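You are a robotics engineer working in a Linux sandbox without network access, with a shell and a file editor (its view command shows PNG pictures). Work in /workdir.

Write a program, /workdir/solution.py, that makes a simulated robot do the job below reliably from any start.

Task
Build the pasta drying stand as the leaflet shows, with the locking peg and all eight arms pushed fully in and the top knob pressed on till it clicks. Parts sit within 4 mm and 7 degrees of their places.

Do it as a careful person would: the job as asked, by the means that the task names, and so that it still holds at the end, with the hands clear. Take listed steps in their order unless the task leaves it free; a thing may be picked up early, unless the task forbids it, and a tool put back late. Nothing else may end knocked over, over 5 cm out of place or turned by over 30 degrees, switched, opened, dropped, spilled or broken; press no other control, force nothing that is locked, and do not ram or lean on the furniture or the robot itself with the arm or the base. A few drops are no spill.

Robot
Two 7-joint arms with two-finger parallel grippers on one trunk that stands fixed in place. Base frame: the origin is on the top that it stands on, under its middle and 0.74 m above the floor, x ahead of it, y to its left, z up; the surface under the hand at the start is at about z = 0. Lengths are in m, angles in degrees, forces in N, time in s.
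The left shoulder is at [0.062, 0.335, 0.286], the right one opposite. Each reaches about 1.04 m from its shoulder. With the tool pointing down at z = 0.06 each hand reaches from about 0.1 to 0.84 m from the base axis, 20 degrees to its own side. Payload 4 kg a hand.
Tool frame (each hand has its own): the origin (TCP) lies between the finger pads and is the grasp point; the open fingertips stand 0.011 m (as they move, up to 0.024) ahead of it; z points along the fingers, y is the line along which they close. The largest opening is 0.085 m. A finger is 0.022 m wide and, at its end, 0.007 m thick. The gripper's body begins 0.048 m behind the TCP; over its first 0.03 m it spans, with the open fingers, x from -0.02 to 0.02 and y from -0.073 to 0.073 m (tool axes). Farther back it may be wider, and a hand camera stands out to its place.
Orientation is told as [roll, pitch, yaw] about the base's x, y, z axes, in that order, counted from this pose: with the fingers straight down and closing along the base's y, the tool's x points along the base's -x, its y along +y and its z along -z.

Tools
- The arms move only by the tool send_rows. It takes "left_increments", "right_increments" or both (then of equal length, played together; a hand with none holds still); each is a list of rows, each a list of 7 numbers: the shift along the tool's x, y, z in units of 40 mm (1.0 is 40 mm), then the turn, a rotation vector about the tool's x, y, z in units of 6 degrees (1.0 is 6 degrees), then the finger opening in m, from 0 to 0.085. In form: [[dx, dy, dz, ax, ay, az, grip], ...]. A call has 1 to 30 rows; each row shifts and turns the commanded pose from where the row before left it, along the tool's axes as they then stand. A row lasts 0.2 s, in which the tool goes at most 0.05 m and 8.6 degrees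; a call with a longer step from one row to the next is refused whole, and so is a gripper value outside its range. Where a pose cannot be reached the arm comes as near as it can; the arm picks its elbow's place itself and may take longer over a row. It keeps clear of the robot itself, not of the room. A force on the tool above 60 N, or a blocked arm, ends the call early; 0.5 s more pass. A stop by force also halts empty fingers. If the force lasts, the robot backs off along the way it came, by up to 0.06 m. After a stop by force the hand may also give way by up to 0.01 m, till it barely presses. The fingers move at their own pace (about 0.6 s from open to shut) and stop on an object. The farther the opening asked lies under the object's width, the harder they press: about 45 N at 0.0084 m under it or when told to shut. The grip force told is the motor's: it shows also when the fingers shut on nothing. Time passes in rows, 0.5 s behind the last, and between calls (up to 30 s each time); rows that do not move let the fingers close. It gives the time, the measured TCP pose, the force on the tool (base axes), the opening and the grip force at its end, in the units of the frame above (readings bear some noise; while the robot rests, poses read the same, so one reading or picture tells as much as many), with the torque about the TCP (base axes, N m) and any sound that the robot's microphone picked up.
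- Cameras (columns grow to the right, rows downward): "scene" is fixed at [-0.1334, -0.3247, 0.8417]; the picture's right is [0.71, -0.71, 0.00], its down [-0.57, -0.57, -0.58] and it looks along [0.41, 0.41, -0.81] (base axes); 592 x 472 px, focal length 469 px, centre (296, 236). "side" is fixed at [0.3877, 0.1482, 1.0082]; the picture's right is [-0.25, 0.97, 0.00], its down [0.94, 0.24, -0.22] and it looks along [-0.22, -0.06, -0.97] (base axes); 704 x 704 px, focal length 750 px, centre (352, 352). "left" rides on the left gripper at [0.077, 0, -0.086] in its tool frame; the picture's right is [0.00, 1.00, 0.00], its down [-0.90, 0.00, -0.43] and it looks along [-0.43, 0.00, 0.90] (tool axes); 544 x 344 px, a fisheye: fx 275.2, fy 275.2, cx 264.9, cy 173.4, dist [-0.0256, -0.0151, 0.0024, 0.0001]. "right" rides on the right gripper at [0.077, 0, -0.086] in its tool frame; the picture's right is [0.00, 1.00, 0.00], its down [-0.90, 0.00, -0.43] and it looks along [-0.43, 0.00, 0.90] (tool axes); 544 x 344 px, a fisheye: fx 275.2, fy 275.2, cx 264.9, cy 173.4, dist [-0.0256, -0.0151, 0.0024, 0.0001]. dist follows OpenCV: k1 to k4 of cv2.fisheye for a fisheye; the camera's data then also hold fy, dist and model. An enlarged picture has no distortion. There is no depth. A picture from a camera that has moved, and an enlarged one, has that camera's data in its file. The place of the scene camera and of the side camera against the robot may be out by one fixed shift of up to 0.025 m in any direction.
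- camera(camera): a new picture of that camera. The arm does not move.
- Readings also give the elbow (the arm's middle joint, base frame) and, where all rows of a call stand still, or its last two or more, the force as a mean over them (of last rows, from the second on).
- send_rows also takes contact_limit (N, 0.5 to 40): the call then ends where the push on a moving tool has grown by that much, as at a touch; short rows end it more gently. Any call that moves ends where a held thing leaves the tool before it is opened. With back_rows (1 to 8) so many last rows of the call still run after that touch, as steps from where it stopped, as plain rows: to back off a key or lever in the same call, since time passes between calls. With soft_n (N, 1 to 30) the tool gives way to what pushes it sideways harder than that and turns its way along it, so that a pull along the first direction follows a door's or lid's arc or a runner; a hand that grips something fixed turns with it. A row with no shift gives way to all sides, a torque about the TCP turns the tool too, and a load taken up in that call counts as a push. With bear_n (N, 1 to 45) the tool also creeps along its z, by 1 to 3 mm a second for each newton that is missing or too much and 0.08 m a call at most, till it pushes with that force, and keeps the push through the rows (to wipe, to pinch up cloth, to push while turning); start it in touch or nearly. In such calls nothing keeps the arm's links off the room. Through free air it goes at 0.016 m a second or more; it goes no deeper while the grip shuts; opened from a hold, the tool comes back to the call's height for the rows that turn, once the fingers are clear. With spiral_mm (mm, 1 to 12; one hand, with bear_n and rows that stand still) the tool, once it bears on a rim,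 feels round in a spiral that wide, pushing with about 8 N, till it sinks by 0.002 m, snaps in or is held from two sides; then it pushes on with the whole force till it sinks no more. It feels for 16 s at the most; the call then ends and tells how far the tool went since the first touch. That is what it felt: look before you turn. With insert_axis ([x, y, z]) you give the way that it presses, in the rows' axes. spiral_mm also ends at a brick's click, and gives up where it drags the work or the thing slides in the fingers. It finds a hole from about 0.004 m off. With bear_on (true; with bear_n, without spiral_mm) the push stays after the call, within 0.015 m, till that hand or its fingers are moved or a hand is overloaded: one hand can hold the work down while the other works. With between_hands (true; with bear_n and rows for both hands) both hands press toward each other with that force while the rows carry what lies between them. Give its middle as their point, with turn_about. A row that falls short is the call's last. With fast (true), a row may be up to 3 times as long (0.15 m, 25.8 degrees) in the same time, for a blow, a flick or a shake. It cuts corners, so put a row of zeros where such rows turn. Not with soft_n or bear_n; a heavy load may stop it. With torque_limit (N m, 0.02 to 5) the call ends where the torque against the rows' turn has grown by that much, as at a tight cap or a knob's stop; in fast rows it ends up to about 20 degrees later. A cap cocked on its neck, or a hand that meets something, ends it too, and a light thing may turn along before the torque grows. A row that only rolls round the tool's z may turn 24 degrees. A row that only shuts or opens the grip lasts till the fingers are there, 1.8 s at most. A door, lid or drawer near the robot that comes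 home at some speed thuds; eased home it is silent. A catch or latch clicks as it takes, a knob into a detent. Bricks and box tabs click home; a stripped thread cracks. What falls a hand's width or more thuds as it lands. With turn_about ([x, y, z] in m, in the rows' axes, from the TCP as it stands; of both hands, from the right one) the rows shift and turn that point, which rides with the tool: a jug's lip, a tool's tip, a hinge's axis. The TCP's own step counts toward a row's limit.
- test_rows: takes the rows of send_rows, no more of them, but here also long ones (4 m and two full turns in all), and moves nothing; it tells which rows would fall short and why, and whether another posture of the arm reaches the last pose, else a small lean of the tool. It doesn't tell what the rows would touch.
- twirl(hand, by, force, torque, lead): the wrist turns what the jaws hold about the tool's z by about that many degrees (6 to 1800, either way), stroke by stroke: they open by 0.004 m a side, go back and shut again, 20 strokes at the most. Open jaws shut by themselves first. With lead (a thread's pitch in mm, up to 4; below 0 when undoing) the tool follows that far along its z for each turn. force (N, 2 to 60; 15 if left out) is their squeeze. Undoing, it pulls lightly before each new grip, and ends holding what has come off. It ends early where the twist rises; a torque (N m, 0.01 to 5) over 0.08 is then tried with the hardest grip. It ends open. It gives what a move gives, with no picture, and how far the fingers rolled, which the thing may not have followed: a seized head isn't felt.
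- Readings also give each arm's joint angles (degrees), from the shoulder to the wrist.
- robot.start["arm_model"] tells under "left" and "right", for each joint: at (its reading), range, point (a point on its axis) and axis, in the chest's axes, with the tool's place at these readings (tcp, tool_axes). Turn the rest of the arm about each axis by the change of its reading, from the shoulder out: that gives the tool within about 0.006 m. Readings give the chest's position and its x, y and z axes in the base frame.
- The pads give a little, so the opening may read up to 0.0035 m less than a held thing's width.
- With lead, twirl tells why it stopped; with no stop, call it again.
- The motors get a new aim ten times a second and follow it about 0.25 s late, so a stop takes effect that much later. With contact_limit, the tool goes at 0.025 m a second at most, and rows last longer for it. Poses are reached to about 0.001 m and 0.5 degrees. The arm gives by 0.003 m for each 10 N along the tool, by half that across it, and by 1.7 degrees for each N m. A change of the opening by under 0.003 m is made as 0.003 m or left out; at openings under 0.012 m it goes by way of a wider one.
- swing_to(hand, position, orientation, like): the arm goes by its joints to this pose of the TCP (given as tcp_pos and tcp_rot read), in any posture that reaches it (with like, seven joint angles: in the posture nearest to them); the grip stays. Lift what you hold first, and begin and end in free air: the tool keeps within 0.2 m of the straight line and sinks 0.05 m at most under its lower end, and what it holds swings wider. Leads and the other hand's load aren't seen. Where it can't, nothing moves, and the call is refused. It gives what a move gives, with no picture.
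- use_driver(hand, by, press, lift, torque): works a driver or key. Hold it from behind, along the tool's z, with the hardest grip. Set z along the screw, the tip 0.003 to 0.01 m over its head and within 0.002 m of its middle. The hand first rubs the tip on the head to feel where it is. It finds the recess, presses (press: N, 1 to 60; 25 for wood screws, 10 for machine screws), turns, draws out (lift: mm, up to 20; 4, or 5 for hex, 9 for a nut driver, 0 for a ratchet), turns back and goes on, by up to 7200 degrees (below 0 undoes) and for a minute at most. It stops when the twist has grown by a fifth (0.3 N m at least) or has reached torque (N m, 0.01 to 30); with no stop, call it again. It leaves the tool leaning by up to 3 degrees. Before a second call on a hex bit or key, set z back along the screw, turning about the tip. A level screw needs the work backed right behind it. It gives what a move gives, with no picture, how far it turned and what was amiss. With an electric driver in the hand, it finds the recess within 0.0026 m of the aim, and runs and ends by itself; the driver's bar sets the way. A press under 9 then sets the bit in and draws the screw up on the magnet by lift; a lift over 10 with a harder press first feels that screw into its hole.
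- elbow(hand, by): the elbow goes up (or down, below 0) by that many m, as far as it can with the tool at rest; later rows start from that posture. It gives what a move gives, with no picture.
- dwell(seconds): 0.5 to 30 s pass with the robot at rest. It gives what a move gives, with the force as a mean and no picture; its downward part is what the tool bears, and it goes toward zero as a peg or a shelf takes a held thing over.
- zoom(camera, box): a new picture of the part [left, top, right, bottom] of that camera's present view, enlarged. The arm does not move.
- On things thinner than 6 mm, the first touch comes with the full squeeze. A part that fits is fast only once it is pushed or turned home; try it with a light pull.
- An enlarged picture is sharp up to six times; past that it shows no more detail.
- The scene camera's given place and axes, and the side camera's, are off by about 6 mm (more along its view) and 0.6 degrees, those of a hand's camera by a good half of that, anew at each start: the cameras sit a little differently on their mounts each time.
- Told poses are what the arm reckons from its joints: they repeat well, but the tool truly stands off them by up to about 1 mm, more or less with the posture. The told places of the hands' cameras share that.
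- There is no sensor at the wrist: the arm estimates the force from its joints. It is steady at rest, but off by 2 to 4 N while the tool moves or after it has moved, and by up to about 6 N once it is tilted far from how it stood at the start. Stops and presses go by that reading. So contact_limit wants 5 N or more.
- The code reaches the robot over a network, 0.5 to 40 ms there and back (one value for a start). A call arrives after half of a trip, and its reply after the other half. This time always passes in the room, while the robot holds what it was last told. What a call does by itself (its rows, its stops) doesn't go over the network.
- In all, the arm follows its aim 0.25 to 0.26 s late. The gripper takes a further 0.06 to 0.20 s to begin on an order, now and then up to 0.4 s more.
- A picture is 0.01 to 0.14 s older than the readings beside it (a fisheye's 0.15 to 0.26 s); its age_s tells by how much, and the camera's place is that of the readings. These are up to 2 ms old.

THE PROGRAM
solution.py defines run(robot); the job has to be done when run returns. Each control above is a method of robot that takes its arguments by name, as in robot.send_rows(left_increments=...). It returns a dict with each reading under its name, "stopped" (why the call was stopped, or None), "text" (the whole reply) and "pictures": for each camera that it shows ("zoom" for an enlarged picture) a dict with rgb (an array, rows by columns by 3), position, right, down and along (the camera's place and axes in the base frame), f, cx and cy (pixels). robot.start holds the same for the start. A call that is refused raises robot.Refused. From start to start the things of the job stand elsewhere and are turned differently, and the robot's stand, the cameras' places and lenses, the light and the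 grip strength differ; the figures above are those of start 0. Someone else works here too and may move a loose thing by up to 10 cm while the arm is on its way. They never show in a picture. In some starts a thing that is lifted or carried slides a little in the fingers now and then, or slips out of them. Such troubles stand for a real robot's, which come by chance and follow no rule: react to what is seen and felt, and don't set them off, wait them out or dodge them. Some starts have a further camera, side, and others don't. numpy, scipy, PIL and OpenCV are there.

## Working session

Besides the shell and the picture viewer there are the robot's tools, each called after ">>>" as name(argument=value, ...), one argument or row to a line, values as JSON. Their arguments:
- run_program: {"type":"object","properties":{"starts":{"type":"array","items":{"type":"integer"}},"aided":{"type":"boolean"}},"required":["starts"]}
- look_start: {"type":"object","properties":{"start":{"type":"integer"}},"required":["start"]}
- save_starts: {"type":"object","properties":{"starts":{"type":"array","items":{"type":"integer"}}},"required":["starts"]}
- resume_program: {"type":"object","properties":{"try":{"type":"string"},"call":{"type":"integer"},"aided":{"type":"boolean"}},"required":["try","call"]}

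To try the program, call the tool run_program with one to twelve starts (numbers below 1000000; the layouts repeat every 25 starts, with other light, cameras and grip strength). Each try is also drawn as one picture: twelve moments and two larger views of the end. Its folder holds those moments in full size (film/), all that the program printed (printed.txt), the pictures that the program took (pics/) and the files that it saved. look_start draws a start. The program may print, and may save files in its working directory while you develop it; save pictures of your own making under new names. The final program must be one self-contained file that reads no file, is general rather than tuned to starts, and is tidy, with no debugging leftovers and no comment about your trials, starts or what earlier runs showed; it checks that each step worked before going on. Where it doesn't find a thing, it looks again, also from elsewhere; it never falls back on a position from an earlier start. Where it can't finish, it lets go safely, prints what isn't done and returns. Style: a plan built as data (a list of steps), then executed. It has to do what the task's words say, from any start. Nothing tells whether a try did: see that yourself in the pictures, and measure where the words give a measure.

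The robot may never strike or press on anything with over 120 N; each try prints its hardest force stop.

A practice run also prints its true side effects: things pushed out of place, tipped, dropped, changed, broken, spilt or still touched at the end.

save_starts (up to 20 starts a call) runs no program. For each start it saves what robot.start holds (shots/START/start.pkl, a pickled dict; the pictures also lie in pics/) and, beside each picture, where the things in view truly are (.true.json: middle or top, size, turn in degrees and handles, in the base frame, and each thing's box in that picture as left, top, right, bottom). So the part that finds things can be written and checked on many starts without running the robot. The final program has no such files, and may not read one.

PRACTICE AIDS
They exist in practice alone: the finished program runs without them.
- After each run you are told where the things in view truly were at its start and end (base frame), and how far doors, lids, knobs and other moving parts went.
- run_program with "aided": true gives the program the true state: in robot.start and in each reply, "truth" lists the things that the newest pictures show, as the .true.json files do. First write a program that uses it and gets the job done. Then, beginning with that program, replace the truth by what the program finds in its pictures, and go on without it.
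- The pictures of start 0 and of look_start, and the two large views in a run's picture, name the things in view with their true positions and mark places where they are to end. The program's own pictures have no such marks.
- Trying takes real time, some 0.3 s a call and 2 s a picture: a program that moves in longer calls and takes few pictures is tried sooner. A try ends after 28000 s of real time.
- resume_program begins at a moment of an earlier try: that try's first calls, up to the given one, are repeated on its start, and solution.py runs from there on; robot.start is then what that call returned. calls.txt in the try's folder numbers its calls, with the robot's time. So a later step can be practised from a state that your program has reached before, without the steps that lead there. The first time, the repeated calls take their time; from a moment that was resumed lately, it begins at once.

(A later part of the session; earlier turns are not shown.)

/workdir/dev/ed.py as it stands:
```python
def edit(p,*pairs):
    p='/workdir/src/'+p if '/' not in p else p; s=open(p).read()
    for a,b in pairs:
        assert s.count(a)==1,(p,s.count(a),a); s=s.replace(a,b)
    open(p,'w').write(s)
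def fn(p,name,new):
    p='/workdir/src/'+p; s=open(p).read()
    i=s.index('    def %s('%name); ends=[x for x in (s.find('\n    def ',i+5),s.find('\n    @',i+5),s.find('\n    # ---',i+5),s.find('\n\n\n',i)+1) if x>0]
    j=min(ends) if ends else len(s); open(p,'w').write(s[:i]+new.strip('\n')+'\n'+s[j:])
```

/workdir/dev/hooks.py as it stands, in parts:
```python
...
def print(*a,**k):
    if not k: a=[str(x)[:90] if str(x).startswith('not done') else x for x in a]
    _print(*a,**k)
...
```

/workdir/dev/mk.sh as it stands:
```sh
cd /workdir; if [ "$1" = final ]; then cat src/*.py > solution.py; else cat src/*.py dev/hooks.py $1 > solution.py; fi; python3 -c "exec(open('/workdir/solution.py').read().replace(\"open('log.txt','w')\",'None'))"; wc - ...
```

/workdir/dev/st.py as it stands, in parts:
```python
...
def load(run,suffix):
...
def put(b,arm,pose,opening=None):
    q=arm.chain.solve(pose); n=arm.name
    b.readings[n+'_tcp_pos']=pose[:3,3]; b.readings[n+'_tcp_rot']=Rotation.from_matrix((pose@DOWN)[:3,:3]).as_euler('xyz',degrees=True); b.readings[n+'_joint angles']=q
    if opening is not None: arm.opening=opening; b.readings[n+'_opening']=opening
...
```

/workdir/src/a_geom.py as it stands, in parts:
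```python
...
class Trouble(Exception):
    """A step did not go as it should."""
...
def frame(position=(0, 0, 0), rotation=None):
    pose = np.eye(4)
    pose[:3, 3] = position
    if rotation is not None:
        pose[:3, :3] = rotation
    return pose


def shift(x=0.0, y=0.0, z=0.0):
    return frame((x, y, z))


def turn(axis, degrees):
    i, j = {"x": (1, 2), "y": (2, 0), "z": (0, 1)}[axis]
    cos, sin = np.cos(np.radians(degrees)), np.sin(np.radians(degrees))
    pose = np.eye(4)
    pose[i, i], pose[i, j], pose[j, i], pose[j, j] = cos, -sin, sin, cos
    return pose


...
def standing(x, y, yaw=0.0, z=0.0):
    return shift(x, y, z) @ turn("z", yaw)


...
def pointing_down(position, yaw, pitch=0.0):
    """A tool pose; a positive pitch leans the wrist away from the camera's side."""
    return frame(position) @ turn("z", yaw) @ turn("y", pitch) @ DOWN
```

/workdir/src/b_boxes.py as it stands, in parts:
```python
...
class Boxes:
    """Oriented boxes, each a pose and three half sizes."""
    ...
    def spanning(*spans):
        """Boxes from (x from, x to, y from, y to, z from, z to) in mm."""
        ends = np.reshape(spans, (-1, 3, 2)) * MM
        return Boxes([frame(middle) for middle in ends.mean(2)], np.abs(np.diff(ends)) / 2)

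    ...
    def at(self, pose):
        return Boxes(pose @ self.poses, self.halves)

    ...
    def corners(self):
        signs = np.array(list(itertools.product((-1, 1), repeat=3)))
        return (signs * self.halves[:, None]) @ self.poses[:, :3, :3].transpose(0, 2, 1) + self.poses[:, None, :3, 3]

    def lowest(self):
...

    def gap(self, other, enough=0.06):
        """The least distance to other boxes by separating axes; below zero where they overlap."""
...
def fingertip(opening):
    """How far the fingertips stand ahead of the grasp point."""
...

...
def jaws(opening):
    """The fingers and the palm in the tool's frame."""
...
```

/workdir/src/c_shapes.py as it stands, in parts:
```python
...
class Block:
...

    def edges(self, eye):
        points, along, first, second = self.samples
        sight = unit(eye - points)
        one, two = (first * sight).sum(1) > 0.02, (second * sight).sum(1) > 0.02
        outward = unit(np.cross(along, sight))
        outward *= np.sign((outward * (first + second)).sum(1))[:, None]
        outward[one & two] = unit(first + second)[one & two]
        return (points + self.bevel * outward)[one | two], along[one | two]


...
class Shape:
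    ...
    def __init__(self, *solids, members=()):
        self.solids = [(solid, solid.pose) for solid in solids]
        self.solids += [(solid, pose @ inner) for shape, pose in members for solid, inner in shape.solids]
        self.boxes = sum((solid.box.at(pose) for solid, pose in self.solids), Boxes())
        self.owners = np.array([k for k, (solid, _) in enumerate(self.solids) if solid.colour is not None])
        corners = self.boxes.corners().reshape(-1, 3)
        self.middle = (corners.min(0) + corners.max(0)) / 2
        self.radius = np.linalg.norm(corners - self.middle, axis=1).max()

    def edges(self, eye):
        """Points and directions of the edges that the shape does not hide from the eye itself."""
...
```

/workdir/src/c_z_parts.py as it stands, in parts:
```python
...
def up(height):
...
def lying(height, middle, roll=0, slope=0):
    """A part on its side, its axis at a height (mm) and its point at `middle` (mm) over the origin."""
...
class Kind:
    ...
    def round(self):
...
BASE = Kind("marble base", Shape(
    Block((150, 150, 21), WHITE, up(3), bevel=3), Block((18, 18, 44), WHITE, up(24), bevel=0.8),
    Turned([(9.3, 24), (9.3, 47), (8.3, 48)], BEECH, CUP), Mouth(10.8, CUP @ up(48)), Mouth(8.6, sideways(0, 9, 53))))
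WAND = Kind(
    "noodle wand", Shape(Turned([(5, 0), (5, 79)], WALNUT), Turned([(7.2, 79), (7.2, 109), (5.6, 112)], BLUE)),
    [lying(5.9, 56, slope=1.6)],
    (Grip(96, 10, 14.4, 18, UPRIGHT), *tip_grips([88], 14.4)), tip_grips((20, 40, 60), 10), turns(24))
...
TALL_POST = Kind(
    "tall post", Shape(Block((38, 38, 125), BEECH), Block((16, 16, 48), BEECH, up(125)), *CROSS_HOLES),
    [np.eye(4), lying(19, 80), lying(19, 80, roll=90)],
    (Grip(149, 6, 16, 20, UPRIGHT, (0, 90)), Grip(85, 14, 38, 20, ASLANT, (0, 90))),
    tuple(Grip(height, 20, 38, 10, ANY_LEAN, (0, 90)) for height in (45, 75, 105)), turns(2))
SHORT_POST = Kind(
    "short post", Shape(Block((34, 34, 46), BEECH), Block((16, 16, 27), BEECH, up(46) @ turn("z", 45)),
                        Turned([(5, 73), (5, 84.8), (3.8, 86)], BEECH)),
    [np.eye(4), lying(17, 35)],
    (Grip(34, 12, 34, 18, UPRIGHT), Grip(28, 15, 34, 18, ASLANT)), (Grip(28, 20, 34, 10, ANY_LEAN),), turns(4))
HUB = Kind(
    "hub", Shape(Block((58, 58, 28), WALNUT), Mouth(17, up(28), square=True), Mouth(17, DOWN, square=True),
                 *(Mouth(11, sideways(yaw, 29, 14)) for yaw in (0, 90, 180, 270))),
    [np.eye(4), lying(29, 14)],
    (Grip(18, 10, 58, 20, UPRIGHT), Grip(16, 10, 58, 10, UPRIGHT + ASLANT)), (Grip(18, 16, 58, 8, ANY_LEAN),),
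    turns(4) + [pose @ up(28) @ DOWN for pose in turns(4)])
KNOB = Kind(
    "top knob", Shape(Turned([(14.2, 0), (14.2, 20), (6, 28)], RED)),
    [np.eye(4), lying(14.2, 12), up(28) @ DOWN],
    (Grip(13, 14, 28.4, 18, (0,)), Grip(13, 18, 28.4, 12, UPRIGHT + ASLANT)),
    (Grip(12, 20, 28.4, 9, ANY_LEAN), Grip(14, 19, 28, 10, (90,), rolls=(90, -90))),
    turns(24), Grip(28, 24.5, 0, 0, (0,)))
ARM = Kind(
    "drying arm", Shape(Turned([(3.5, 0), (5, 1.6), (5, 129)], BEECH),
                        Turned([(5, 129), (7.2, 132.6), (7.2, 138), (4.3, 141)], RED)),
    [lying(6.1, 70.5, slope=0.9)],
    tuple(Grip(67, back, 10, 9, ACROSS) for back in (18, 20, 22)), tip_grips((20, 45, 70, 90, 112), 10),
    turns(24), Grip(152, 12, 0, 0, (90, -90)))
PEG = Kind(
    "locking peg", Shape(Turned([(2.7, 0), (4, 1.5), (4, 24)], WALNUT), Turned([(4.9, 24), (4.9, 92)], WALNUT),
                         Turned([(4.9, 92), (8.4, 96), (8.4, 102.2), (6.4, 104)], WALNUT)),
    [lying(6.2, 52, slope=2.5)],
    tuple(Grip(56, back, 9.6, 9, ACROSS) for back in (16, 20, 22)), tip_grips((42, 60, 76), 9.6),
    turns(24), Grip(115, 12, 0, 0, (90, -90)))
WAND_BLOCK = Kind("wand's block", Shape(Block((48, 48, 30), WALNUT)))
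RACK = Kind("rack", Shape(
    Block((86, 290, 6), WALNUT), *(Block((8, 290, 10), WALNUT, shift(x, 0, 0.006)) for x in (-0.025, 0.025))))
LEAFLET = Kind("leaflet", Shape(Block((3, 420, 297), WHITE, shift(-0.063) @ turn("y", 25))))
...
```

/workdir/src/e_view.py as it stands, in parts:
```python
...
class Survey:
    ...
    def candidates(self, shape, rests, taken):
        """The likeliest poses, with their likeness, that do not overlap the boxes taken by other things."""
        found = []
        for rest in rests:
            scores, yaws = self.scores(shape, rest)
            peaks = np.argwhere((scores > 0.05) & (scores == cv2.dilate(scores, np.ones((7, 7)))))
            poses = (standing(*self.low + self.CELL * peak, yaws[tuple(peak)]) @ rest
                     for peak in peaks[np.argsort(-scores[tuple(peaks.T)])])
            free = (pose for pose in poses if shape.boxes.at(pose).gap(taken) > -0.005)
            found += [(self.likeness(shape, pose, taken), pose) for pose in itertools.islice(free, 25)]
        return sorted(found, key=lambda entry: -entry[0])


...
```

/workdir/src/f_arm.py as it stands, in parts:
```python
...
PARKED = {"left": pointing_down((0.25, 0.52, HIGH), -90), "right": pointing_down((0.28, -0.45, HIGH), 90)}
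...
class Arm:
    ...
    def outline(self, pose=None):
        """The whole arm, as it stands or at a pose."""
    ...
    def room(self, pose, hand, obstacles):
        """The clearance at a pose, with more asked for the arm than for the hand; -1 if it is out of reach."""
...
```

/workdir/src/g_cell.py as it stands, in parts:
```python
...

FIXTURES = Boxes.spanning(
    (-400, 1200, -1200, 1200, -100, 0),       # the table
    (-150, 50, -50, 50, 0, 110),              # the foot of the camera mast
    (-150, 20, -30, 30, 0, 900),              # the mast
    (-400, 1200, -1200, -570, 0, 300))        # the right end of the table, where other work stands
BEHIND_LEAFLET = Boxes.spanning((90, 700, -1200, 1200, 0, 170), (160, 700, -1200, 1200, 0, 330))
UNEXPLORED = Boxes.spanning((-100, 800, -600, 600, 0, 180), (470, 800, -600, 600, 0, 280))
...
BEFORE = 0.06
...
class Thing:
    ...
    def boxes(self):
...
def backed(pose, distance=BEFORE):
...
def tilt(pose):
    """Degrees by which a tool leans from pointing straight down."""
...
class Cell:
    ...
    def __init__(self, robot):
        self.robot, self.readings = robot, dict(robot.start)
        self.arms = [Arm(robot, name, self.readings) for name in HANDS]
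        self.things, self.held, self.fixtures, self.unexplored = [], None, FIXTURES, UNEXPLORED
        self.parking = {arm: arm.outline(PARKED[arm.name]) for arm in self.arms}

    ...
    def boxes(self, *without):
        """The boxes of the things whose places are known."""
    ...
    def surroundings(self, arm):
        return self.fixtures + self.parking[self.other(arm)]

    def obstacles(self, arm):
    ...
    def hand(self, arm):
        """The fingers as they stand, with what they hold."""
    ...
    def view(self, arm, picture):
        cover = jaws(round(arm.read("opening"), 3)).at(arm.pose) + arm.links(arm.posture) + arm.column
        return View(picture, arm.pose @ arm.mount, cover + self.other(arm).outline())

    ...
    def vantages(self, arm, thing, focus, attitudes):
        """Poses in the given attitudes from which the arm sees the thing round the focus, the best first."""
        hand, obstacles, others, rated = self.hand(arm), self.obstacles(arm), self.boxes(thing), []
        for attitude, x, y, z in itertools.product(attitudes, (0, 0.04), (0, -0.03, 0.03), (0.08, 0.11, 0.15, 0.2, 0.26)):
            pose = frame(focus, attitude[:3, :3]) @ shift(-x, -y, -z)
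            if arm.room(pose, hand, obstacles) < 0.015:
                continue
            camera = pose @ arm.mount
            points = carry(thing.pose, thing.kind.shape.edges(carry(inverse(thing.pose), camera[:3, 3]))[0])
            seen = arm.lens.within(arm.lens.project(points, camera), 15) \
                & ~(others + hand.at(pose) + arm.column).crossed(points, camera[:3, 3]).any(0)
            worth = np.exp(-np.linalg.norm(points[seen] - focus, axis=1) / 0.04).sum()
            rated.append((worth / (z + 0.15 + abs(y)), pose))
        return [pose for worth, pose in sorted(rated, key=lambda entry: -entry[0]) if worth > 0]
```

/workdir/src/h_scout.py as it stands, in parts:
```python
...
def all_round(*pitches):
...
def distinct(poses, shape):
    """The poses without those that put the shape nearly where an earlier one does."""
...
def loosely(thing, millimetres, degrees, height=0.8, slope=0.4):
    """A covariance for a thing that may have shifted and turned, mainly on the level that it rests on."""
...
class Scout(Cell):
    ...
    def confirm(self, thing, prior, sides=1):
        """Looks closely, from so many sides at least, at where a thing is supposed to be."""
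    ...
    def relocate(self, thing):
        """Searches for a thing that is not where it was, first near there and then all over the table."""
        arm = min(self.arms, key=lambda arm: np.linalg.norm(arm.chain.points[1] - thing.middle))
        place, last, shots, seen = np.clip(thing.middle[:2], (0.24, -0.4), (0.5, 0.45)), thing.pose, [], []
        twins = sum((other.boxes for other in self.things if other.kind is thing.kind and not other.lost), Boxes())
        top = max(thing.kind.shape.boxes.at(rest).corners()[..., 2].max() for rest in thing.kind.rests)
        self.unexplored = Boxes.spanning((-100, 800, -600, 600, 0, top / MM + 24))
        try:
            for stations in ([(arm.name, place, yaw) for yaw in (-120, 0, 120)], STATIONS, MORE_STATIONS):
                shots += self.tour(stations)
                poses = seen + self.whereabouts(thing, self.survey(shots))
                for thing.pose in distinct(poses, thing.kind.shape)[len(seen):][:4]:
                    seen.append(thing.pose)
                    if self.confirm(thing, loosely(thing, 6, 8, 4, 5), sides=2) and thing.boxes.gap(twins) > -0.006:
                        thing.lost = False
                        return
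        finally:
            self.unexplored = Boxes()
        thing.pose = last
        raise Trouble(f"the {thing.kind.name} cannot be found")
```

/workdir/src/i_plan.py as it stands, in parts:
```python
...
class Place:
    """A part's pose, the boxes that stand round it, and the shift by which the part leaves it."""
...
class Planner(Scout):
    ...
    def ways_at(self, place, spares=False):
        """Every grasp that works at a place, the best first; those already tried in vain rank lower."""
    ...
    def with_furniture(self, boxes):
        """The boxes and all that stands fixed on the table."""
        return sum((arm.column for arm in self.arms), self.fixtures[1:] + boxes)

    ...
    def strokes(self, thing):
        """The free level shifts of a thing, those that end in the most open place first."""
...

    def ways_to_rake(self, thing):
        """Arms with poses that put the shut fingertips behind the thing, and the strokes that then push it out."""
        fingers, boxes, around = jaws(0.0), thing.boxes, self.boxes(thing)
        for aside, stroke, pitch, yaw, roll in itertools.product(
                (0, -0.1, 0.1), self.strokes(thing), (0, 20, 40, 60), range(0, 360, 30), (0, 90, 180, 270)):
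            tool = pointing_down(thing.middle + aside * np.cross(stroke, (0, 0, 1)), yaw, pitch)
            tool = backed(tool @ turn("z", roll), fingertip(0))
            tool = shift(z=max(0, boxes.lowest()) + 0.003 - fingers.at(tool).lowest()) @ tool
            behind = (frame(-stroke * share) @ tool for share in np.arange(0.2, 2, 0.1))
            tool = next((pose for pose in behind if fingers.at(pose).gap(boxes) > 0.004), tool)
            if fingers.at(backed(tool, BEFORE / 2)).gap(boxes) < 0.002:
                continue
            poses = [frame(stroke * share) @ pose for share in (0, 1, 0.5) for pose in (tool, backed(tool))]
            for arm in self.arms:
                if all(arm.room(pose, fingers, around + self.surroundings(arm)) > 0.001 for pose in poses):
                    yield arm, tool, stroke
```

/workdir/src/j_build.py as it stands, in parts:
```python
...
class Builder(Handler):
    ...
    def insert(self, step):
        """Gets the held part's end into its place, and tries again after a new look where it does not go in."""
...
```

```bash
cd /workdir && grep -B6 -A3 "TROUBLE.*slipped" runs/021_start7/log.txt runs/022_start10/log.txt | cut -c1-280; cat dev/st.py dev/res.py; ls runs/026_start9 runs/026_start6 | grep state | head -30; cat dev/t_fall.py
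```

```text
runs/021_start7/log.txt-[320 565s] ===== fit the upper hub
runs/021_start7/log.txt-[320 565s] plan ('upper hub', 'right', array([234., 329.,  14.]), 'grip', 0, 'tilt 0', 'cost 0.5', None) cpu 1.4
runs/021_start7/log.txt-[322 574s]     swing_to left {} [0.2498, 0.5201, 0.3598] F [-0.9, -0.3, -0.2] op 0.0515 
runs/021_start7/log.txt-[326 584s]   measure hub 1 sup 0.74 d [ 0.1 -0.3  0.4] [-0.1 -0.1  0.1] sd [0.4 0.4 0.4] err [0.3 0.3 0.4] tilt 0
runs/021_start7/log.txt-[328 587s]     send_rows right {'contact_limit': 12.0} [0.2351, 0.3295, 0.0274] F [-1.1, -1.8, -2.2] op 0.0785 
runs/021_start7/log.txt-[330 591s]     send_rows right {} [0.2353, 0.3295, 0.0555] F [-1.4, -0.6, -2.8] op 0.0179 stopped in row 7 (right hand): the held thing left the tool; the commanded pose is now the measured one
runs/021_start7/log.txt:[330 591s] TROUBLE the hub slipped out of the fingers
runs/021_start7/log.txt-[343 630s]   measure hub 1 sup 0.72 d [-1.9  0.5  0.7] [-0.   0.2 -0.7] sd [0.4 0.4 0.4] err [-0.7  0.3  0.7] tilt 0
runs/021_start7/log.txt-[343 630s] relocate ('', '') cpu 4.0
runs/021_start7/log.txt-[343 630s] plan ('upper hub', 'right', array([234., 329.,  15.]), 'grip', 1, 'tilt 0', 'cost 0.8', None) cpu 1.3
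--
runs/022_start10/log.txt-[190 395s] look_over ('locking peg', array([-1.39,  0.38,  0.85]), 'true out', '0.3', 'yaw 0.4') cpu 0.2
runs/022_start10/log.txt-[190 395s] ===== fit the lower hub
runs/022_start10/log.txt-[190 395s] plan ('lower hub', 'right', array([143., 146.,  14.]), 'grip', 0, 'tilt 0', 'cost 0.4', None) cpu 1.3
runs/022_start10/log.txt-[196 417s]   measure hub 1 sup 0.68 d [-1.   0.2  0.3] [ 0.  -0.3 -0.3] sd [0.4 0.4 0.4] err [-1.5 -0.1  0.3] tilt 0
runs/022_start10/log.txt-[198 421s]     send_rows right {'contact_limit': 12.0} [0.1411, 0.1458, 0.0288] F [1.1, 0.5, 1.8] op 0.0785 
runs/022_start10/log.txt-[201 428s]     send_rows right {} [0.1855, 0.1387, 0.2335] F [1.0, 1.5, 1.3] op 0.0053 stopped in row 11 (right hand): the held thing left the tool; the commanded pose is now the measured one
runs/022_start10/log.txt:[201 428s] TROUBLE the hub slipped out of the fingers
runs/022_start10/log.txt-[203 431s]   measure group9 1 sup 0.69 d [ 0.7 -1.5 -0.5] [-0.2 -0.2  0.2] sd [0.5 0.5 0.5] 
runs/022_start10/log.txt-[204 431s]   measure tall post 1 sup 0.59 d [-0.2  0.  -0.6] [-0.   0.1  0. ] sd [0.4 0.4 0.5] err [-1.   0.1 -1.6] tilt 0
runs/022_start10/log.txt-[204 431s] Traceback (most recent call last):
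from base import *
class _F:
    Refused=Exception
def load(run,suffix):
    d=pickle.load(open(sorted(glob.glob(f'/workdir/runs/{run}/state_*_{suffix}.pkl'))[0],'rb'))
    st=d['start']; st['pictures']={k:dict(p,rgb=np.zeros(p['rgb'],np.uint8)) for k,p in st['pictures'].items()}; r=_F(); r.start=st
    b=Builder(r); b.readings.update(d['readings']); b.unexplored=Boxes()
    for a,m,o in zip(b.arms,d['mounts'],d['openings']): a.mount,a.opening=m,o
    b.things=[Thing(KINDS[n],p,l,STEPS.get(m),STEPS.get(s)) for n,p,l,m,s in d['things']]
    b.fixtures+=BEHIND_LEAFLET.at(shift(next(t for t in b.things if t.kind is LEAFLET).pose[0,3]))
    b.stand={'base':b.things[0],**{n:t for n in STEPS for t in b.things if t.step is STEPS[n]}}
    return b
def put(b,arm,pose,opening=None):
    q=arm.chain.solve(pose); n=arm.name
    b.readings[n+'_tcp_pos']=pose[:3,3]; b.readings[n+'_tcp_rot']=Rotation.from_matrix((pose@DOWN)[:3,:3]).as_euler('xyz',degrees=True); b.readings[n+'_joint angles']=q
    if opening is not None: arm.opening=opening; b.readings[n+'_opening']=opening
def why(arm,pose,hand,obst):
    q=arm.chain.solve(pose)
    if q is None: return 'noIK'
    hand,wrist,links=hand.at(pose),WRIST.at(pose),arm.links(q)
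    return 'q%s marg %.0f hand %.1f wrist %.1f links %.1f self %.1f'%(q.round(),arm.chain.margin(q),hand.gap(obst)*1e3,wrist.gap(obst)*1e3,links.gap(obst)*1e3,(hand+wrist).gap(arm.column+links[:1])*1e3)
# usage: res.py RUN STEP [STOP] [extra.py] -> builds solution.py for a resume
import sys,glob,os
f=sorted(glob.glob(f'/workdir/runs/{sys.argv[1]}/state_*_{sys.argv[2]}.pkl'))[0]
t='\nSTATE=%r\n'%open(f,'rb').read()
if len(sys.argv)>3 and sys.argv[3]!='-': t+="_S['stop']=%r\n"%sys.argv[3].replace('_',' ')
if len(sys.argv)>4: t+=open(sys.argv[4]).read()
open('/tmp/extra.py','w').write(t); os.system('sh /workdir/dev/mk.sh /tmp/extra.py'); print(f)
state_083_keep_top_knob_within_reach.pkl
state_100_fit_wand.pkl
state_124_fit_tall_post.pkl
state_177_fit_locking_peg.pkl
state_207_fit_lower_hub.pkl
state_284_fit_lower_arm_1.pkl
state_341_fit_lower_arm_2.pkl
state_394_fit_lower_arm_3.pkl
state_422_fit_lower_arm_4.pkl
state_451_fit_short_post.pkl
state_077_fit_wand.pkl
state_077_keep_top_knob_within_reach.pkl
state_388_fit_tall_post.pkl
state_413_fit_locking_peg.pkl
state_444_fit_lower_hub.pkl
# Monte Carlo: can a fallen part be taken?  usage: t_fall.py SEED N [full]
import sys; sys.path.insert(0,'/workdir/dev')
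from st import *
import collections
RUNS=['023_start1','023_start2','023_start3','023_start10','024_start4','022_start0','021_start7','021_start8']
def sample(g):
    while True:
        run=RUNS[g.integers(len(RUNS))]; s=list(STEPS.values())[g.integers(len(STEPS))]
        try: b=load(run,'fit_'+s.name.replace(' ','_'))
        except (IndexError,StopIteration,ValueError): continue
        for a in b.arms: put(b,a,PARKED[a.name])
        c=[t for t in b.things if t.kind is s.kind and not t.step]; t=next((x for x in c if x.meant is s),None) or [x for x in c if not x.meant][0]; t.meant=s
        p0=t.middle[:2]; p1=carry(b.seat(s),s.kind.shape.middle)[:2]; others=b.boxes(t)+b.fixtures[1:]+b.arms[0].column+b.arms[1].column
        for _ in range(30):
            p=p0+(p1-p0)*g.random()+g.normal(size=2)*.045; rest=s.kind.rests[g.integers(len(s.kind.rests))]
            onbase=np.abs(carry(inverse(b.stand['base'].pose),(*p,0))[:2]).max()<.07
            t.pose=standing(*p,g.random()*360,.024*onbase)@rest
            if t.boxes.gap(others)>-.0015: return run,b,s,t
if __name__=='__main__':
    g=np.random.default_rng(int(sys.argv[1])); C=collections.Counter()
    for i in range(int(sys.argv[2])):
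        run,b,s,t=sample(g); t0=time.time()
        res='ok'
        for k in range(4):
            if b.ways_at(Place(s.kind,t.pose,b.boxes(t)),True): break
            try:
                
                for a,tool,st in itertools.islice(b.ways_to_rake(t),12):
                    a.opening=0.; b.readings[a.name+'_opening']=0.
                    with contextlib.suppress(Trouble): b.route(a,backed(tool)); break
                else: raise Trouble('no rake')
                t.pose=frame(st)@t.pose; res='raked %d (tilt %d)'%(k+1,tilt(tool))
                if t.boxes.lowest()>.02 and np.abs(carry(inverse(b.stand['base'].pose),t.middle)[:2]).max()>.075: t.pose=up(-24)@t.pose
            except Trouble as e: res='FAIL '+str(e)[:22]; break
        else: res='FAIL still'
        C[s.kind.name,res[:4]]+=1
        if res!='ok': print(i,run,s.name,res,(t.middle*1e3).round(),'base-rel',(carry(inverse(b.stand['base'].pose),t.middle)*1e3).round(),'up %.1f'%t.pose[2,2],'gap %.0f'%(t.boxes.at(up(3)).gap(b.boxes(t))*1e3),'%.0fs'%(time.time()-t0),flush=True)
    print(sorted(C.items()))
```

```bash
cd /workdir/dev && cat base.py | head -20; cat > t_x.py <<'E'
import sys; sys.path.insert(0,'/workdir/dev')
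from st import *
b=load('026_start6','fit_short_post')
for a in b.arms: put(b,a,PARKED[a.name])
t=[t for t in b.things if t.kind is SHORT_POST][0]
for yaw in (-45,45,135,-135):
    t.pose=standing(.231,.270,yaw)@up(5)@turn('y',-9)@lying(17,35)
    print('yaw',yaw,t.middle,'gap',t.boxes.gap(b.boxes(t)),'strokes',[np.round(s*1e3) for s in b.strokes(t)], 'takes',len(b.ways_at(Place(t.kind,t.pose,b.boxes(t)),True)))
for o in b.things: print(o.kind.name,(o.middle*1e3).round())
b=load('026_start9','fit_wand')
for a in b.arms: put(b,a,PARKED[a.name])
t=[t for t in b.things if t.kind is WAND][0]
for yaw in (-176,4):
  t.pose=standing(.056,.015,yaw)@WAND.rests[0]
  for a in b.arms: print(yaw,a.name,[len(b.vantages(a,t,t.middle,all_round(p))) for p in (0,25,-25,45,-45)])
  print('takes',len(b.ways_at(Place(t.kind,t.pose,b.boxes(t)),True)), len(b.strokes(t)), len(list(itertools.islice(b.ways_to_rake(t),3))))
E
python3 t_x.py; grep -E "measure short" ../runs/026_start6/log.txt | tail -4;  sed -n '/^\[103 /,/^\[131 /p' ../runs/026_start9/log.txt | cut -c1-200 | head -20
```

```text
import sys,pickle,glob,time,os; sys.path.insert(0,'/workdir/dev')
for _f in sorted(glob.glob('/workdir/src/*.py')): exec(compile(open(_f).read(),_f,'exec'))
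from m import sheet
np.set_printoptions(precision=2,suppress=True,linewidth=170)
KN={'marble base':BASE,'tall post':TALL_POST,'short post':SHORT_POST,'square hub':HUB,'top knob':KNOB,'noodle wand':WAND,'drying arm':ARM,'locking peg':PEG}
def true_pose(t):
    k=KN[t['name']]; x,y,z=t['centre']
    if k in(ARM,PEG): return standing(x,y,t['yaw'])@lying(20.5,70.5 if k is ARM else 52)
    return standing(x,y,t['yaw'],.006 if k is WAND else 0)
def survey(s):
    out,tr=pickle.load(open(glob.glob(f'/workdir/runs/015_start{s}/survey.pkl')[0],'rb')); V=[]
    for o in out:
        cov=Boxes(o['cover'],o['halves'])+Boxes(o['cover2'],o['halves2']); own=0 if o['hand']=='left' else len(o['cover'])
        cov=cov[[i for i in range(len(cov.halves)) if i not in range(own+7,own+12)]]
        v=View(o['pic'],o['tool']@o['mount'],cov); v.tag=o['tag']; v.hand=o['hand']; v.tool=o['tool']; v.mount=o['mount']; V.append(v)
    return V,[(KN[t['name']],true_pose(t)) for t in tr if t['name'] in KN]
STARTS=(2,3,4,7,26,30,31,34)
def draw(v,items,scale=1,col=(255,255,0)):
    im=cv2.resize(v.rgb[:,:,::-1],None,fx=scale,fy=scale,interpolation=cv2.INTER_CUBIC)
    for sh,p in items:
yaw -45 [0.23 0.27 0.02] gap -0.003085096663205125 strokes [array([-49.,  49.,   0.]), array([-68.,  18.,   0.]), array([-18.,  68.,   0.])] takes 0
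yaw 45 [0.23 0.27 0.02] gap -0.011979284761037212 strokes [array([-49.,  49.,   0.]), array([-68.,  18.,   0.]), array([-18.,  68.,   0.]), array([18., 68.,  0.]), array([68., 18.,  0.])] takes 0
yaw 135 [0.23 0.27 0.02] gap -0.01210478193228183 strokes [array([-49.,  49.,   0.]), array([-68.,  18.,   0.]), array([-18.,  68.,   0.]), array([68., 18.,  0.])] takes 0
yaw -135 [0.23 0.27 0.02] gap -0.0030128094668999267 strokes [array([-49.,  49.,   0.]), array([-68.,  18.,   0.]), array([-18.,  68.,   0.]), array([18., 68.,  0.])] takes 0
marble base [254. 168.  36.]
leaflet [ 457. -151.  135.]
rack [ 200. -120.    8.]
locking peg [253. 121.  50.]
drying arm [ 237. -209.   20.]
drying arm [ 224. -179.   20.]
drying arm [ 212. -149.   20.]
drying arm [337. 170. 162.]
drying arm [256.  87. 162.]
drying arm [175. -61.  20.]
drying arm [173. 169. 162.]
drying arm [254. 250. 161.]
wand's block [442. 242.  15.]
noodle wand [215. 221.  82.]
tall post [255. 169. 111.]
top knob [285. 316.  14.]
short post [227. 266.  23.]
hub [254. 170. 164.]
hub [254. 439.  14.]
-176 left [0, 52, 49, 47, 41]
-176 right [0, 57, 53, 39, 40]
takes 0 12 3
4 left [0, 52, 49, 47, 41]
4 right [0, 57, 53, 39, 40]
takes 4 10 3
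[77 205s]   measure short post 1 sup 0.75 d [ 0.1 -0.4 -0.3] [-0.1 -0.  -5.3] sd [0.5 0.5 0.6] err [-1.1 -0.5 -0.3] tilt 0
[454 981s]   measure short post 1 sup 0.74 d [ 0.8 -0.4  0.2] [0.2 0.1 0. ] sd [0.4 0.4 0.3] err [-0.2  0.1  0.2] tilt 0
[475 1041s]   measure short post 1 sup 0.72 d [-1.2  1.6  0.1] [ 1.1  7.8 -0.2] sd [0.6 0.5 0.4] err [-0.7 -0.9  0.7] tilt 81
[478 1051s]   measure short post 2 sup 0.70 d [-1.1  1.3 -0.1] [ 1.   7.8 -0.4] sd [0.5 0.3 0.3] err [-0.7 -0.6  0.5] tilt 81
[103 279s] whereabouts [[57.0, 13.0, 6.0], [8.0, -7.0, 6.0], [441.0, 324.0, 62.0]] cpu 7.9
[105 292s]   measure noodle wand 1 sup 0.23 d [1.6 6.8 4.5] [-7.1 -4.1  0.1] sd [1.3 0.4 0.4] err [14.6 -8.   1.4] tilt 88
[110 313s]   measure noodle wand 1 sup 0.17 d [ 7.   7.8 10.1] [ 4.  -6.5 -0.1] sd [0.7 0.4 0.5] err [-38.3 -20.5  -1.5] tilt 88
[113 330s]     swing_to left {} [0.4413, 0.3237, 0.3602] F [1.0, 0.4, -0.8] op 0.0851 
[115 333s]   measure noodle wand 1 sup 0.15 d [-2.4  4.9  2.3] [-2.2  1.2  0. ] sd [1.3 1.5 2.3] err [378.  309.5  57.2] tilt 88
[130 367s] whereabouts [[55.0, 13.0, 6.0], [441.0, 324.0, 62.0], [52.0, -12.0, 6.0]] cpu 10.0
[134 394s]   measure noodle wand 1 sup 0.20 d [-0.6  7.8  1.4] [-0.2  1.8  0. ] sd [1.8 0.4 0.4] err [  4.5 -28.7  -2.2] tilt 88
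[136 399s]     swing_to right {} [0.0951, 0.0602, 0.3602] F [0.6, -0.6, 0.9] op 0.0851 
[148 444s]     swing_to right {} [0.4999, -0.3002, 0.3603] F [0.2, -0.1, -0.1] op 0.0851 
[154 454s] whereabouts [[57.0, 13.0, 6.0], [52.0, -12.0, 6.0], [441.0, 324.0, 62.0], [20.0, -22.0, 6.0], [10.0, -15.0, 6.0]] cpu 20.1
[156 478s]   measure noodle wand 1 sup 0.14 d [ -4.1  -2.6 -11.6] [-0.3  5.3  0. ] sd [0.6 0.4 0.4] err [-47.9 -35.7  -2.5] tilt 88
[156 478s] TROUBLE the noodle wand cannot be found
[158 484s]     swing_to right {} [0.1029, -0.0226, 0.3602] F [-0.4, -1.4, -0.5] op 0.0851 
[168 514s] whereabouts [[55.0, 13.0, 6.0], [441.0, 324.0, 62.0]] cpu 5.9
[170 525s]   measure noodle wand 1 sup 0.19 d [-1.8 -0.3 -1.6] [-1.   0.4  0. ] sd [1.  0.4 0.4] err [-0.3 -0.8  0.3] tilt 88
[172 532s]   measure noodle wand 1 sup 0.16 d [-1.6  6.   1.4] [-1.5  0.8  0. ] sd [1.3 1.6 2.2] err [377.7 310.1  56.4] tilt 88
[187 565s] whereabouts [[55.0, 13.0, 6.0], [441.0, 324.0, 62.0], [52.0, -12.0, 6.0]] cpu 11.9
[191 594s]   measure noodle wand 1 sup 0.20 d [-2.8  6.1 -1.2] [-1.4  4.2  0. ] sd [2.  0.4 0.5] err [  4.1 -26.5  -2.4] tilt 88
[193 600s]     swing_to right {} [0.0953, 0.0591, 0.3606] F [-0.1, -1.8, 0.0] op 0.0851 
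[204 634s]     swing_to left {} [0.2498, 0.5202, 0.3603] F [0.2, 0.6, -0.4] op 0.0851 
```

```bash
cd /workdir && cat dev/pic.py; python3 dev/pic.py 026_start9 0 105 170 134 191
```

```text
# usage: pic.py RUN FIRSTCALL n n ... -> /tmp/a.png raw pictures of those calls
import pickle,sys,numpy as np,glob,cv2
f=open(glob.glob(f'/workdir/runs/{sys.argv[1]}/replies.pkl')[0],'rb'); st=pickle.load(f); n=int(sys.argv[2]); want=[int(a.split(':')[0]) for a in sys.argv[3:]]; cam={int(a.split(':')[0]):a.split(':')[1] for a in sys.argv[3:] if ':' in a}; P=[]
while n<max(want):
    name,kw,r=pickle.load(f); n+=1
    if n in want and not isinstance(r,str):
        for k,p in r['pictures'].items():
            if n in cam and k!=cam[n]: continue
            im=cv2.imdecode(p['rgb'],1)[...,::-1].copy(); s=520/max(im.shape[:2]); im=cv2.resize(im,None,fx=s,fy=s,interpolation=cv2.INTER_AREA); c=np.zeros((520,520,3),np.uint8); c[:im.shape[0],:im.shape[1]]=im
            cv2.putText(c,f'{n} {k}',(5,20),0,.6,(0,255,255),2); P.append(c)
while len(P)%3 and len(P)>3: P.append(0*P[0])
cv2.imwrite('/tmp/a.png',np.vstack([np.hstack(P[i:i+3]) for i in range(0,len(P),3)]))
```

View /tmp/a.png

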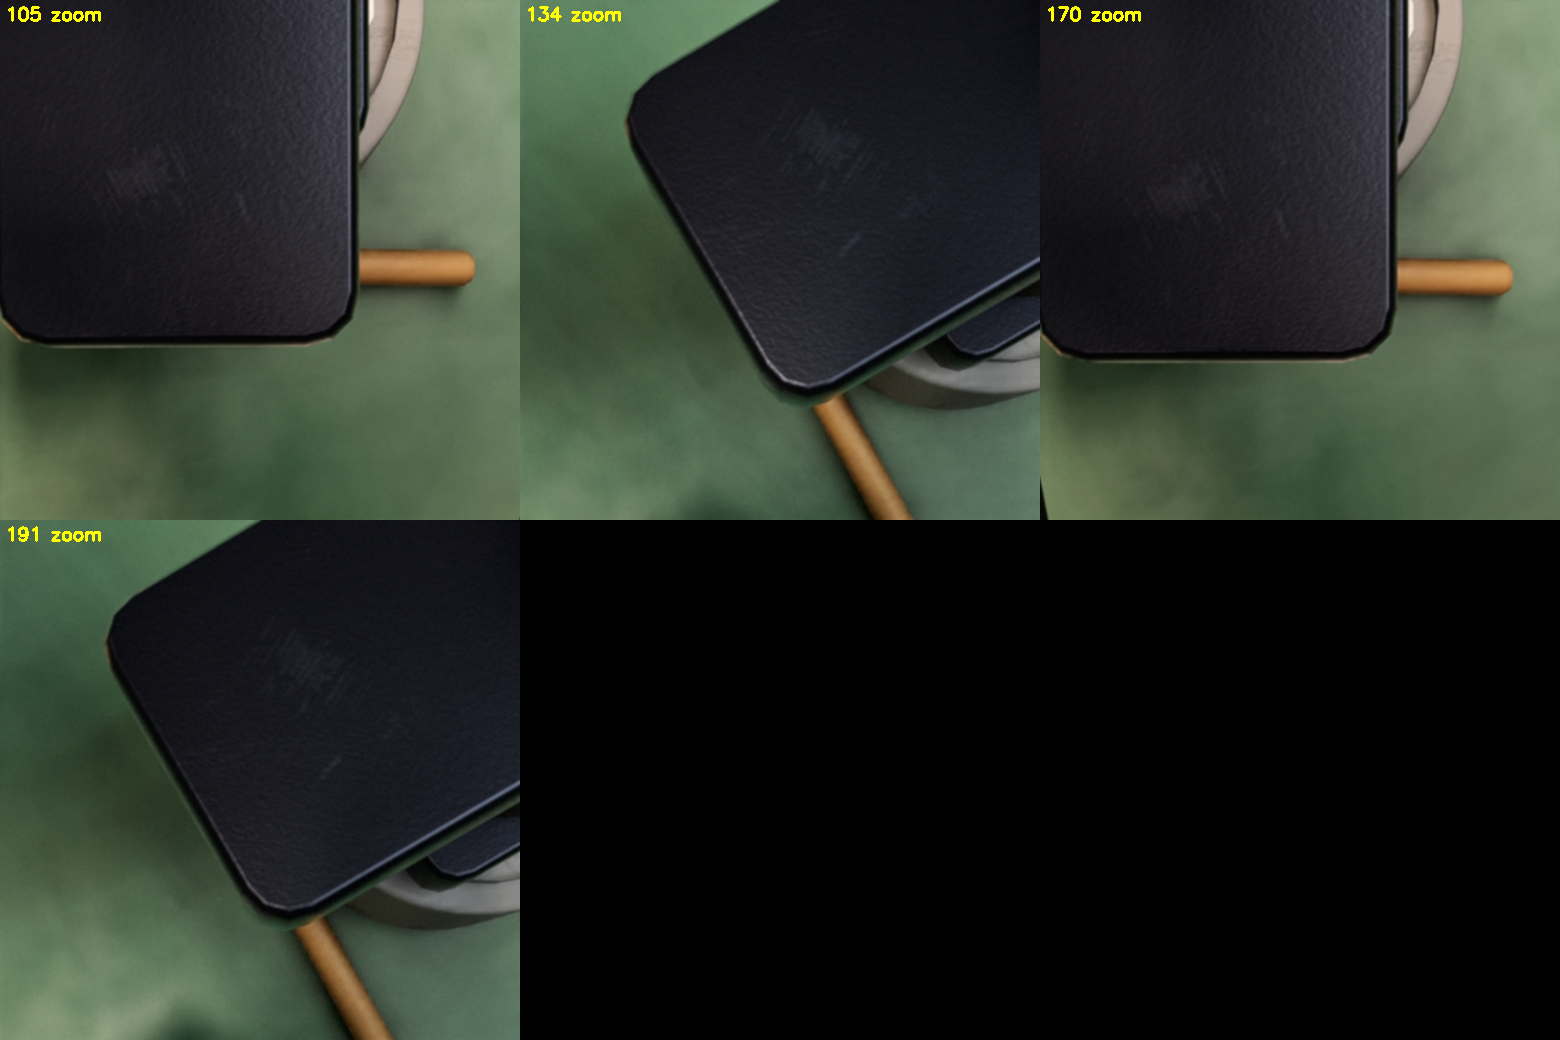

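```bash
cd /workdir/dev && cat > /tmp/e.py <<'E'
from ed import *
edit('c_shapes.py',
('''        self.radius = np.linalg.norm(corners - self.middle, axis=1).max()
''','''        self.radius = np.linalg.norm(corners - self.middle, axis=1).max()
        self.thickness = 2 * self.boxes.halves[0].min()
'''),
('''    def edges(self, eye):
        """Points and directions''','''    def clashes(self, pose, boxes):
        """Whether the shape would lie more in the boxes than beside them."""
        return self.boxes.at(pose).gap(boxes) < -0.55 * self.thickness

    def edges(self, eye):
        """Points and directions'''))
edit('e_view.py',
('''            free = (pose for pose in poses if shape.boxes.at(pose).gap(taken) > -0.005)
''','''            free = (pose for pose in poses if not shape.clashes(pose, taken))
'''))
edit('g_cell.py',
('''FIXTURES = Boxes.spanning(
    (-400, 1200, -1200, 1200, -100, 0),       # the table
    (-150, 50, -50, 50, 0, 110),              # the foot of the camera mast
    (-150, 20, -30, 30, 0, 900),              # the mast
    (-400, 1200, -1200, -570, 0, 300))        # the right end of the table, where other work stands
''','''TABLE = Boxes.spanning((-400, 1200, -1200, 1200, -100, 0))
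CAMERA_MAST = Boxes.spanning((-150, 50, -50, 50, 0, 110), (-150, 20, -30, 30, 0, 900))
OTHER_WORK = Boxes.spanning((-400, 1200, -1200, -570, 0, 300))
'''),
('''        self.things, self.held, self.fixtures, self.unexplored = [], None, FIXTURES, UNEXPLORED
''','''        self.things, self.held = [], None
        self.fixtures, self.unexplored = CAMERA_MAST + OTHER_WORK, UNEXPLORED
'''),
('return self.fixtures + self.parking','return TABLE + self.fixtures + self.parking'),
('''cover + self.other(arm).outline())''','''cover + self.other(arm).outline() + CAMERA_MAST)'''),
('''        hand, obstacles, others, rated = self.hand(arm), self.obstacles(arm), self.boxes(thing), []
        for attitude, x, y, z in itertools.product(attitudes, (0, 0.04), (0, -0.03, 0.03), (0.08, 0.11, 0.15, 0.2, 0.26)):
''','''        hand, obstacles, rated = self.hand(arm), self.obstacles(arm), []
        others, distances = self.boxes(thing) + arm.column + CAMERA_MAST, (0.08, 0.11, 0.15, 0.2, 0.26)
        for attitude, x, y, z in itertools.product(attitudes, (0, 0.04), (0, -0.03, 0.03), distances):
'''),
('(others + hand.at(pose) + arm.column)','(others + hand.at(pose))'))
edit('i_plan.py',('self.fixtures[1:] + boxes','self.fixtures + boxes'))
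edit('h_scout.py',
('''                    if self.confirm(thing, loosely(thing, 6, 8, 4, 5), sides=2) and thing.boxes.gap(twins) > -0.006:
                        thing.lost = False
                        return
''','''                    if self.confirm(thing, loosely(thing, 6, 8, 4, 5), sides=2) and not shape.clashes(thing.pose, twins):
                        thing.lost = False
                        return self.check_neighbours(thing)
'''),
('''        top = max(thing.kind.shape.boxes.at(rest).corners()[..., 2].max() for rest in thing.kind.rests)
''','''        shape = thing.kind.shape
        top = max(shape.boxes.at(rest).corners()[..., 2].max() for rest in thing.kind.rests)
'''),
('distinct(poses, thing.kind.shape)[len','distinct(poses, shape)[len'),
('''        raise Trouble(f"the {thing.kind.name} cannot be found")
''','''        raise Trouble(f"the {thing.kind.name} cannot be found")

    def check_neighbours(self, thing):
        """Measures anew the loose parts that a fallen or shifted thing may have nudged."""
        for other in self.things:
            loose = other is not thing and other.kind.grips and not other.step and not other.lost
            if loose and other.boxes.gap(thing.boxes) < 0.008:
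                self.confirm(other, loosely(other, 6, 8, 1, 2))
'''))
fn('i_plan.py','ways_to_rake','''
    def ways_to_rake(self, thing):
        """Arms with poses that put the shut fingertips behind the thing, and the strokes that then push it out."""
        fingers, boxes, around = jaws(0.0), thing.boxes, self.boxes(thing)
        heights = [max(0, boxes.lowest()) + 0.003] + [0.027] * int(boxes.corners()[..., 2].max() > 0.033)
        for aside, height, stroke, pitch, yaw, roll in itertools.product(
                (0, -0.1, 0.1), heights, self.strokes(thing), (0, 20, 40, 60), range(0, 360, 30), (0, 90, 180, 270)):
            tool = pointing_down(thing.middle + aside * np.cross(stroke, (0, 0, 1)), yaw, pitch)
            tool = backed(tool @ turn("z", roll), fingertip(0))
            tool = shift(z=height - fingers.at(tool).lowest()) @ tool
            behind = (frame(-stroke * share) @ tool for share in np.arange(0.2, 2, 0.1))
            tool = next((pose for pose in behind if fingers.at(pose).gap(boxes) > 0.004), tool)
            if fingers.at(backed(tool, BEFORE / 2)).gap(boxes) < 0.002:
                continue
            poses = [frame(stroke * share) @ pose for share in (0, 1, 0.5) for pose in (tool, backed(tool))]
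            for arm in self.arms:
                if all(arm.room(pose, fingers, around + self.surroundings(arm)) > 0.001 for pose in poses):
                    yield arm, tool, stroke
''')
edit('/workdir/dev/t_fall.py',('b.fixtures[1:]','b.fixtures'))
E
PYTHONPATH=. python3 /tmp/e.py; cat > t_x.py <<'E'
import sys; sys.path.insert(0,'/workdir/dev')
from st import *
for k in (BASE,WAND,TALL_POST,SHORT_POST,HUB,KNOB,ARM,PEG,RACK,LEAFLET,WAND_BLOCK): print(k.name,round(k.shape.thickness*1e3,1),end='; ')
b=load('026_start6','fit_short_post')
for a in b.arms: put(b,a,PARKED[a.name])
t=[t for t in b.things if t.kind is SHORT_POST][0]
for yaw in (-45,-135):
    t.pose=standing(.231,.270,yaw)@up(5)@turn('y',-9)@lying(17,35)
    t0=time.time()
    print('yaw',yaw,[(a.name,(p[:3,3]*1e3).round(),round(tilt(p)),(s*1e3).round()) for a,p,s in itertools.islice(b.ways_to_rake(t),3)],time.time()-t0)
E
python3 t_x.py
```

```text
marble base 21.0; noodle wand 10.0; tall post 38.0; short post 34.0; hub 28.0; top knob 28.0; drying arm 10.0; locking peg 8.0; rack 6.0; leaflet 3.0; wand's block 30.0; yaw -45 [] 13.635204553604126
yaw -135 [('left', array([221., 286.,  64.]), 60, array([-18.,  68.,   0.]))] 18.1285400390625
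```

```bash
cd /workdir/dev && cat > /tmp/e.py <<'E'
from ed import *
edit('c_shapes.py',('< -0.55 * self.thickness','< -max(0.005, 0.55 * self.thickness)'))
E
PYTHONPATH=. python3 /tmp/e.py; cat > t_x.py <<'E'
import sys; sys.path.insert(0,'/workdir/dev')
from st import *
b=load('026_start6','fit_short_post')
for a in b.arms: put(b,a,PARKED[a.name])
t=[t for t in b.things if t.kind is SHORT_POST][0]
t.pose=standing(.231,.270,-45)@up(5)@turn('y',-9)@lying(17,35)
import collections
def test(skip):
    keep=b.things; b.things=[o for o in keep if o not in skip]
    r=len(b.ways_at(Place(t.kind,t.pose,b.boxes(t)),True)),len(list(itertools.islice(b.ways_to_rake(t),1))); b.things=keep; return r
print('no knob',test([o for o in b.things if o.kind is KNOB]))
for k in range(4): print('no arm',k+1,b.stand[f'lower arm {k+1}'].middle,test([b.stand[f'lower arm {k+1}']]))
E
python3 t_x.py
```

```text
no knob (0, 1)
no arm 1 [0.26 0.09 0.16] (0, 0)
no arm 2 [0.34 0.17 0.16] (0, 0)
no arm 3 [0.25 0.25 0.16] (0, 1)
no arm 4 [0.17 0.17 0.16] (0, 0)
```

```bash
cd /workdir && sh dev/mk.sh
```

```text
2087 solution.py
```

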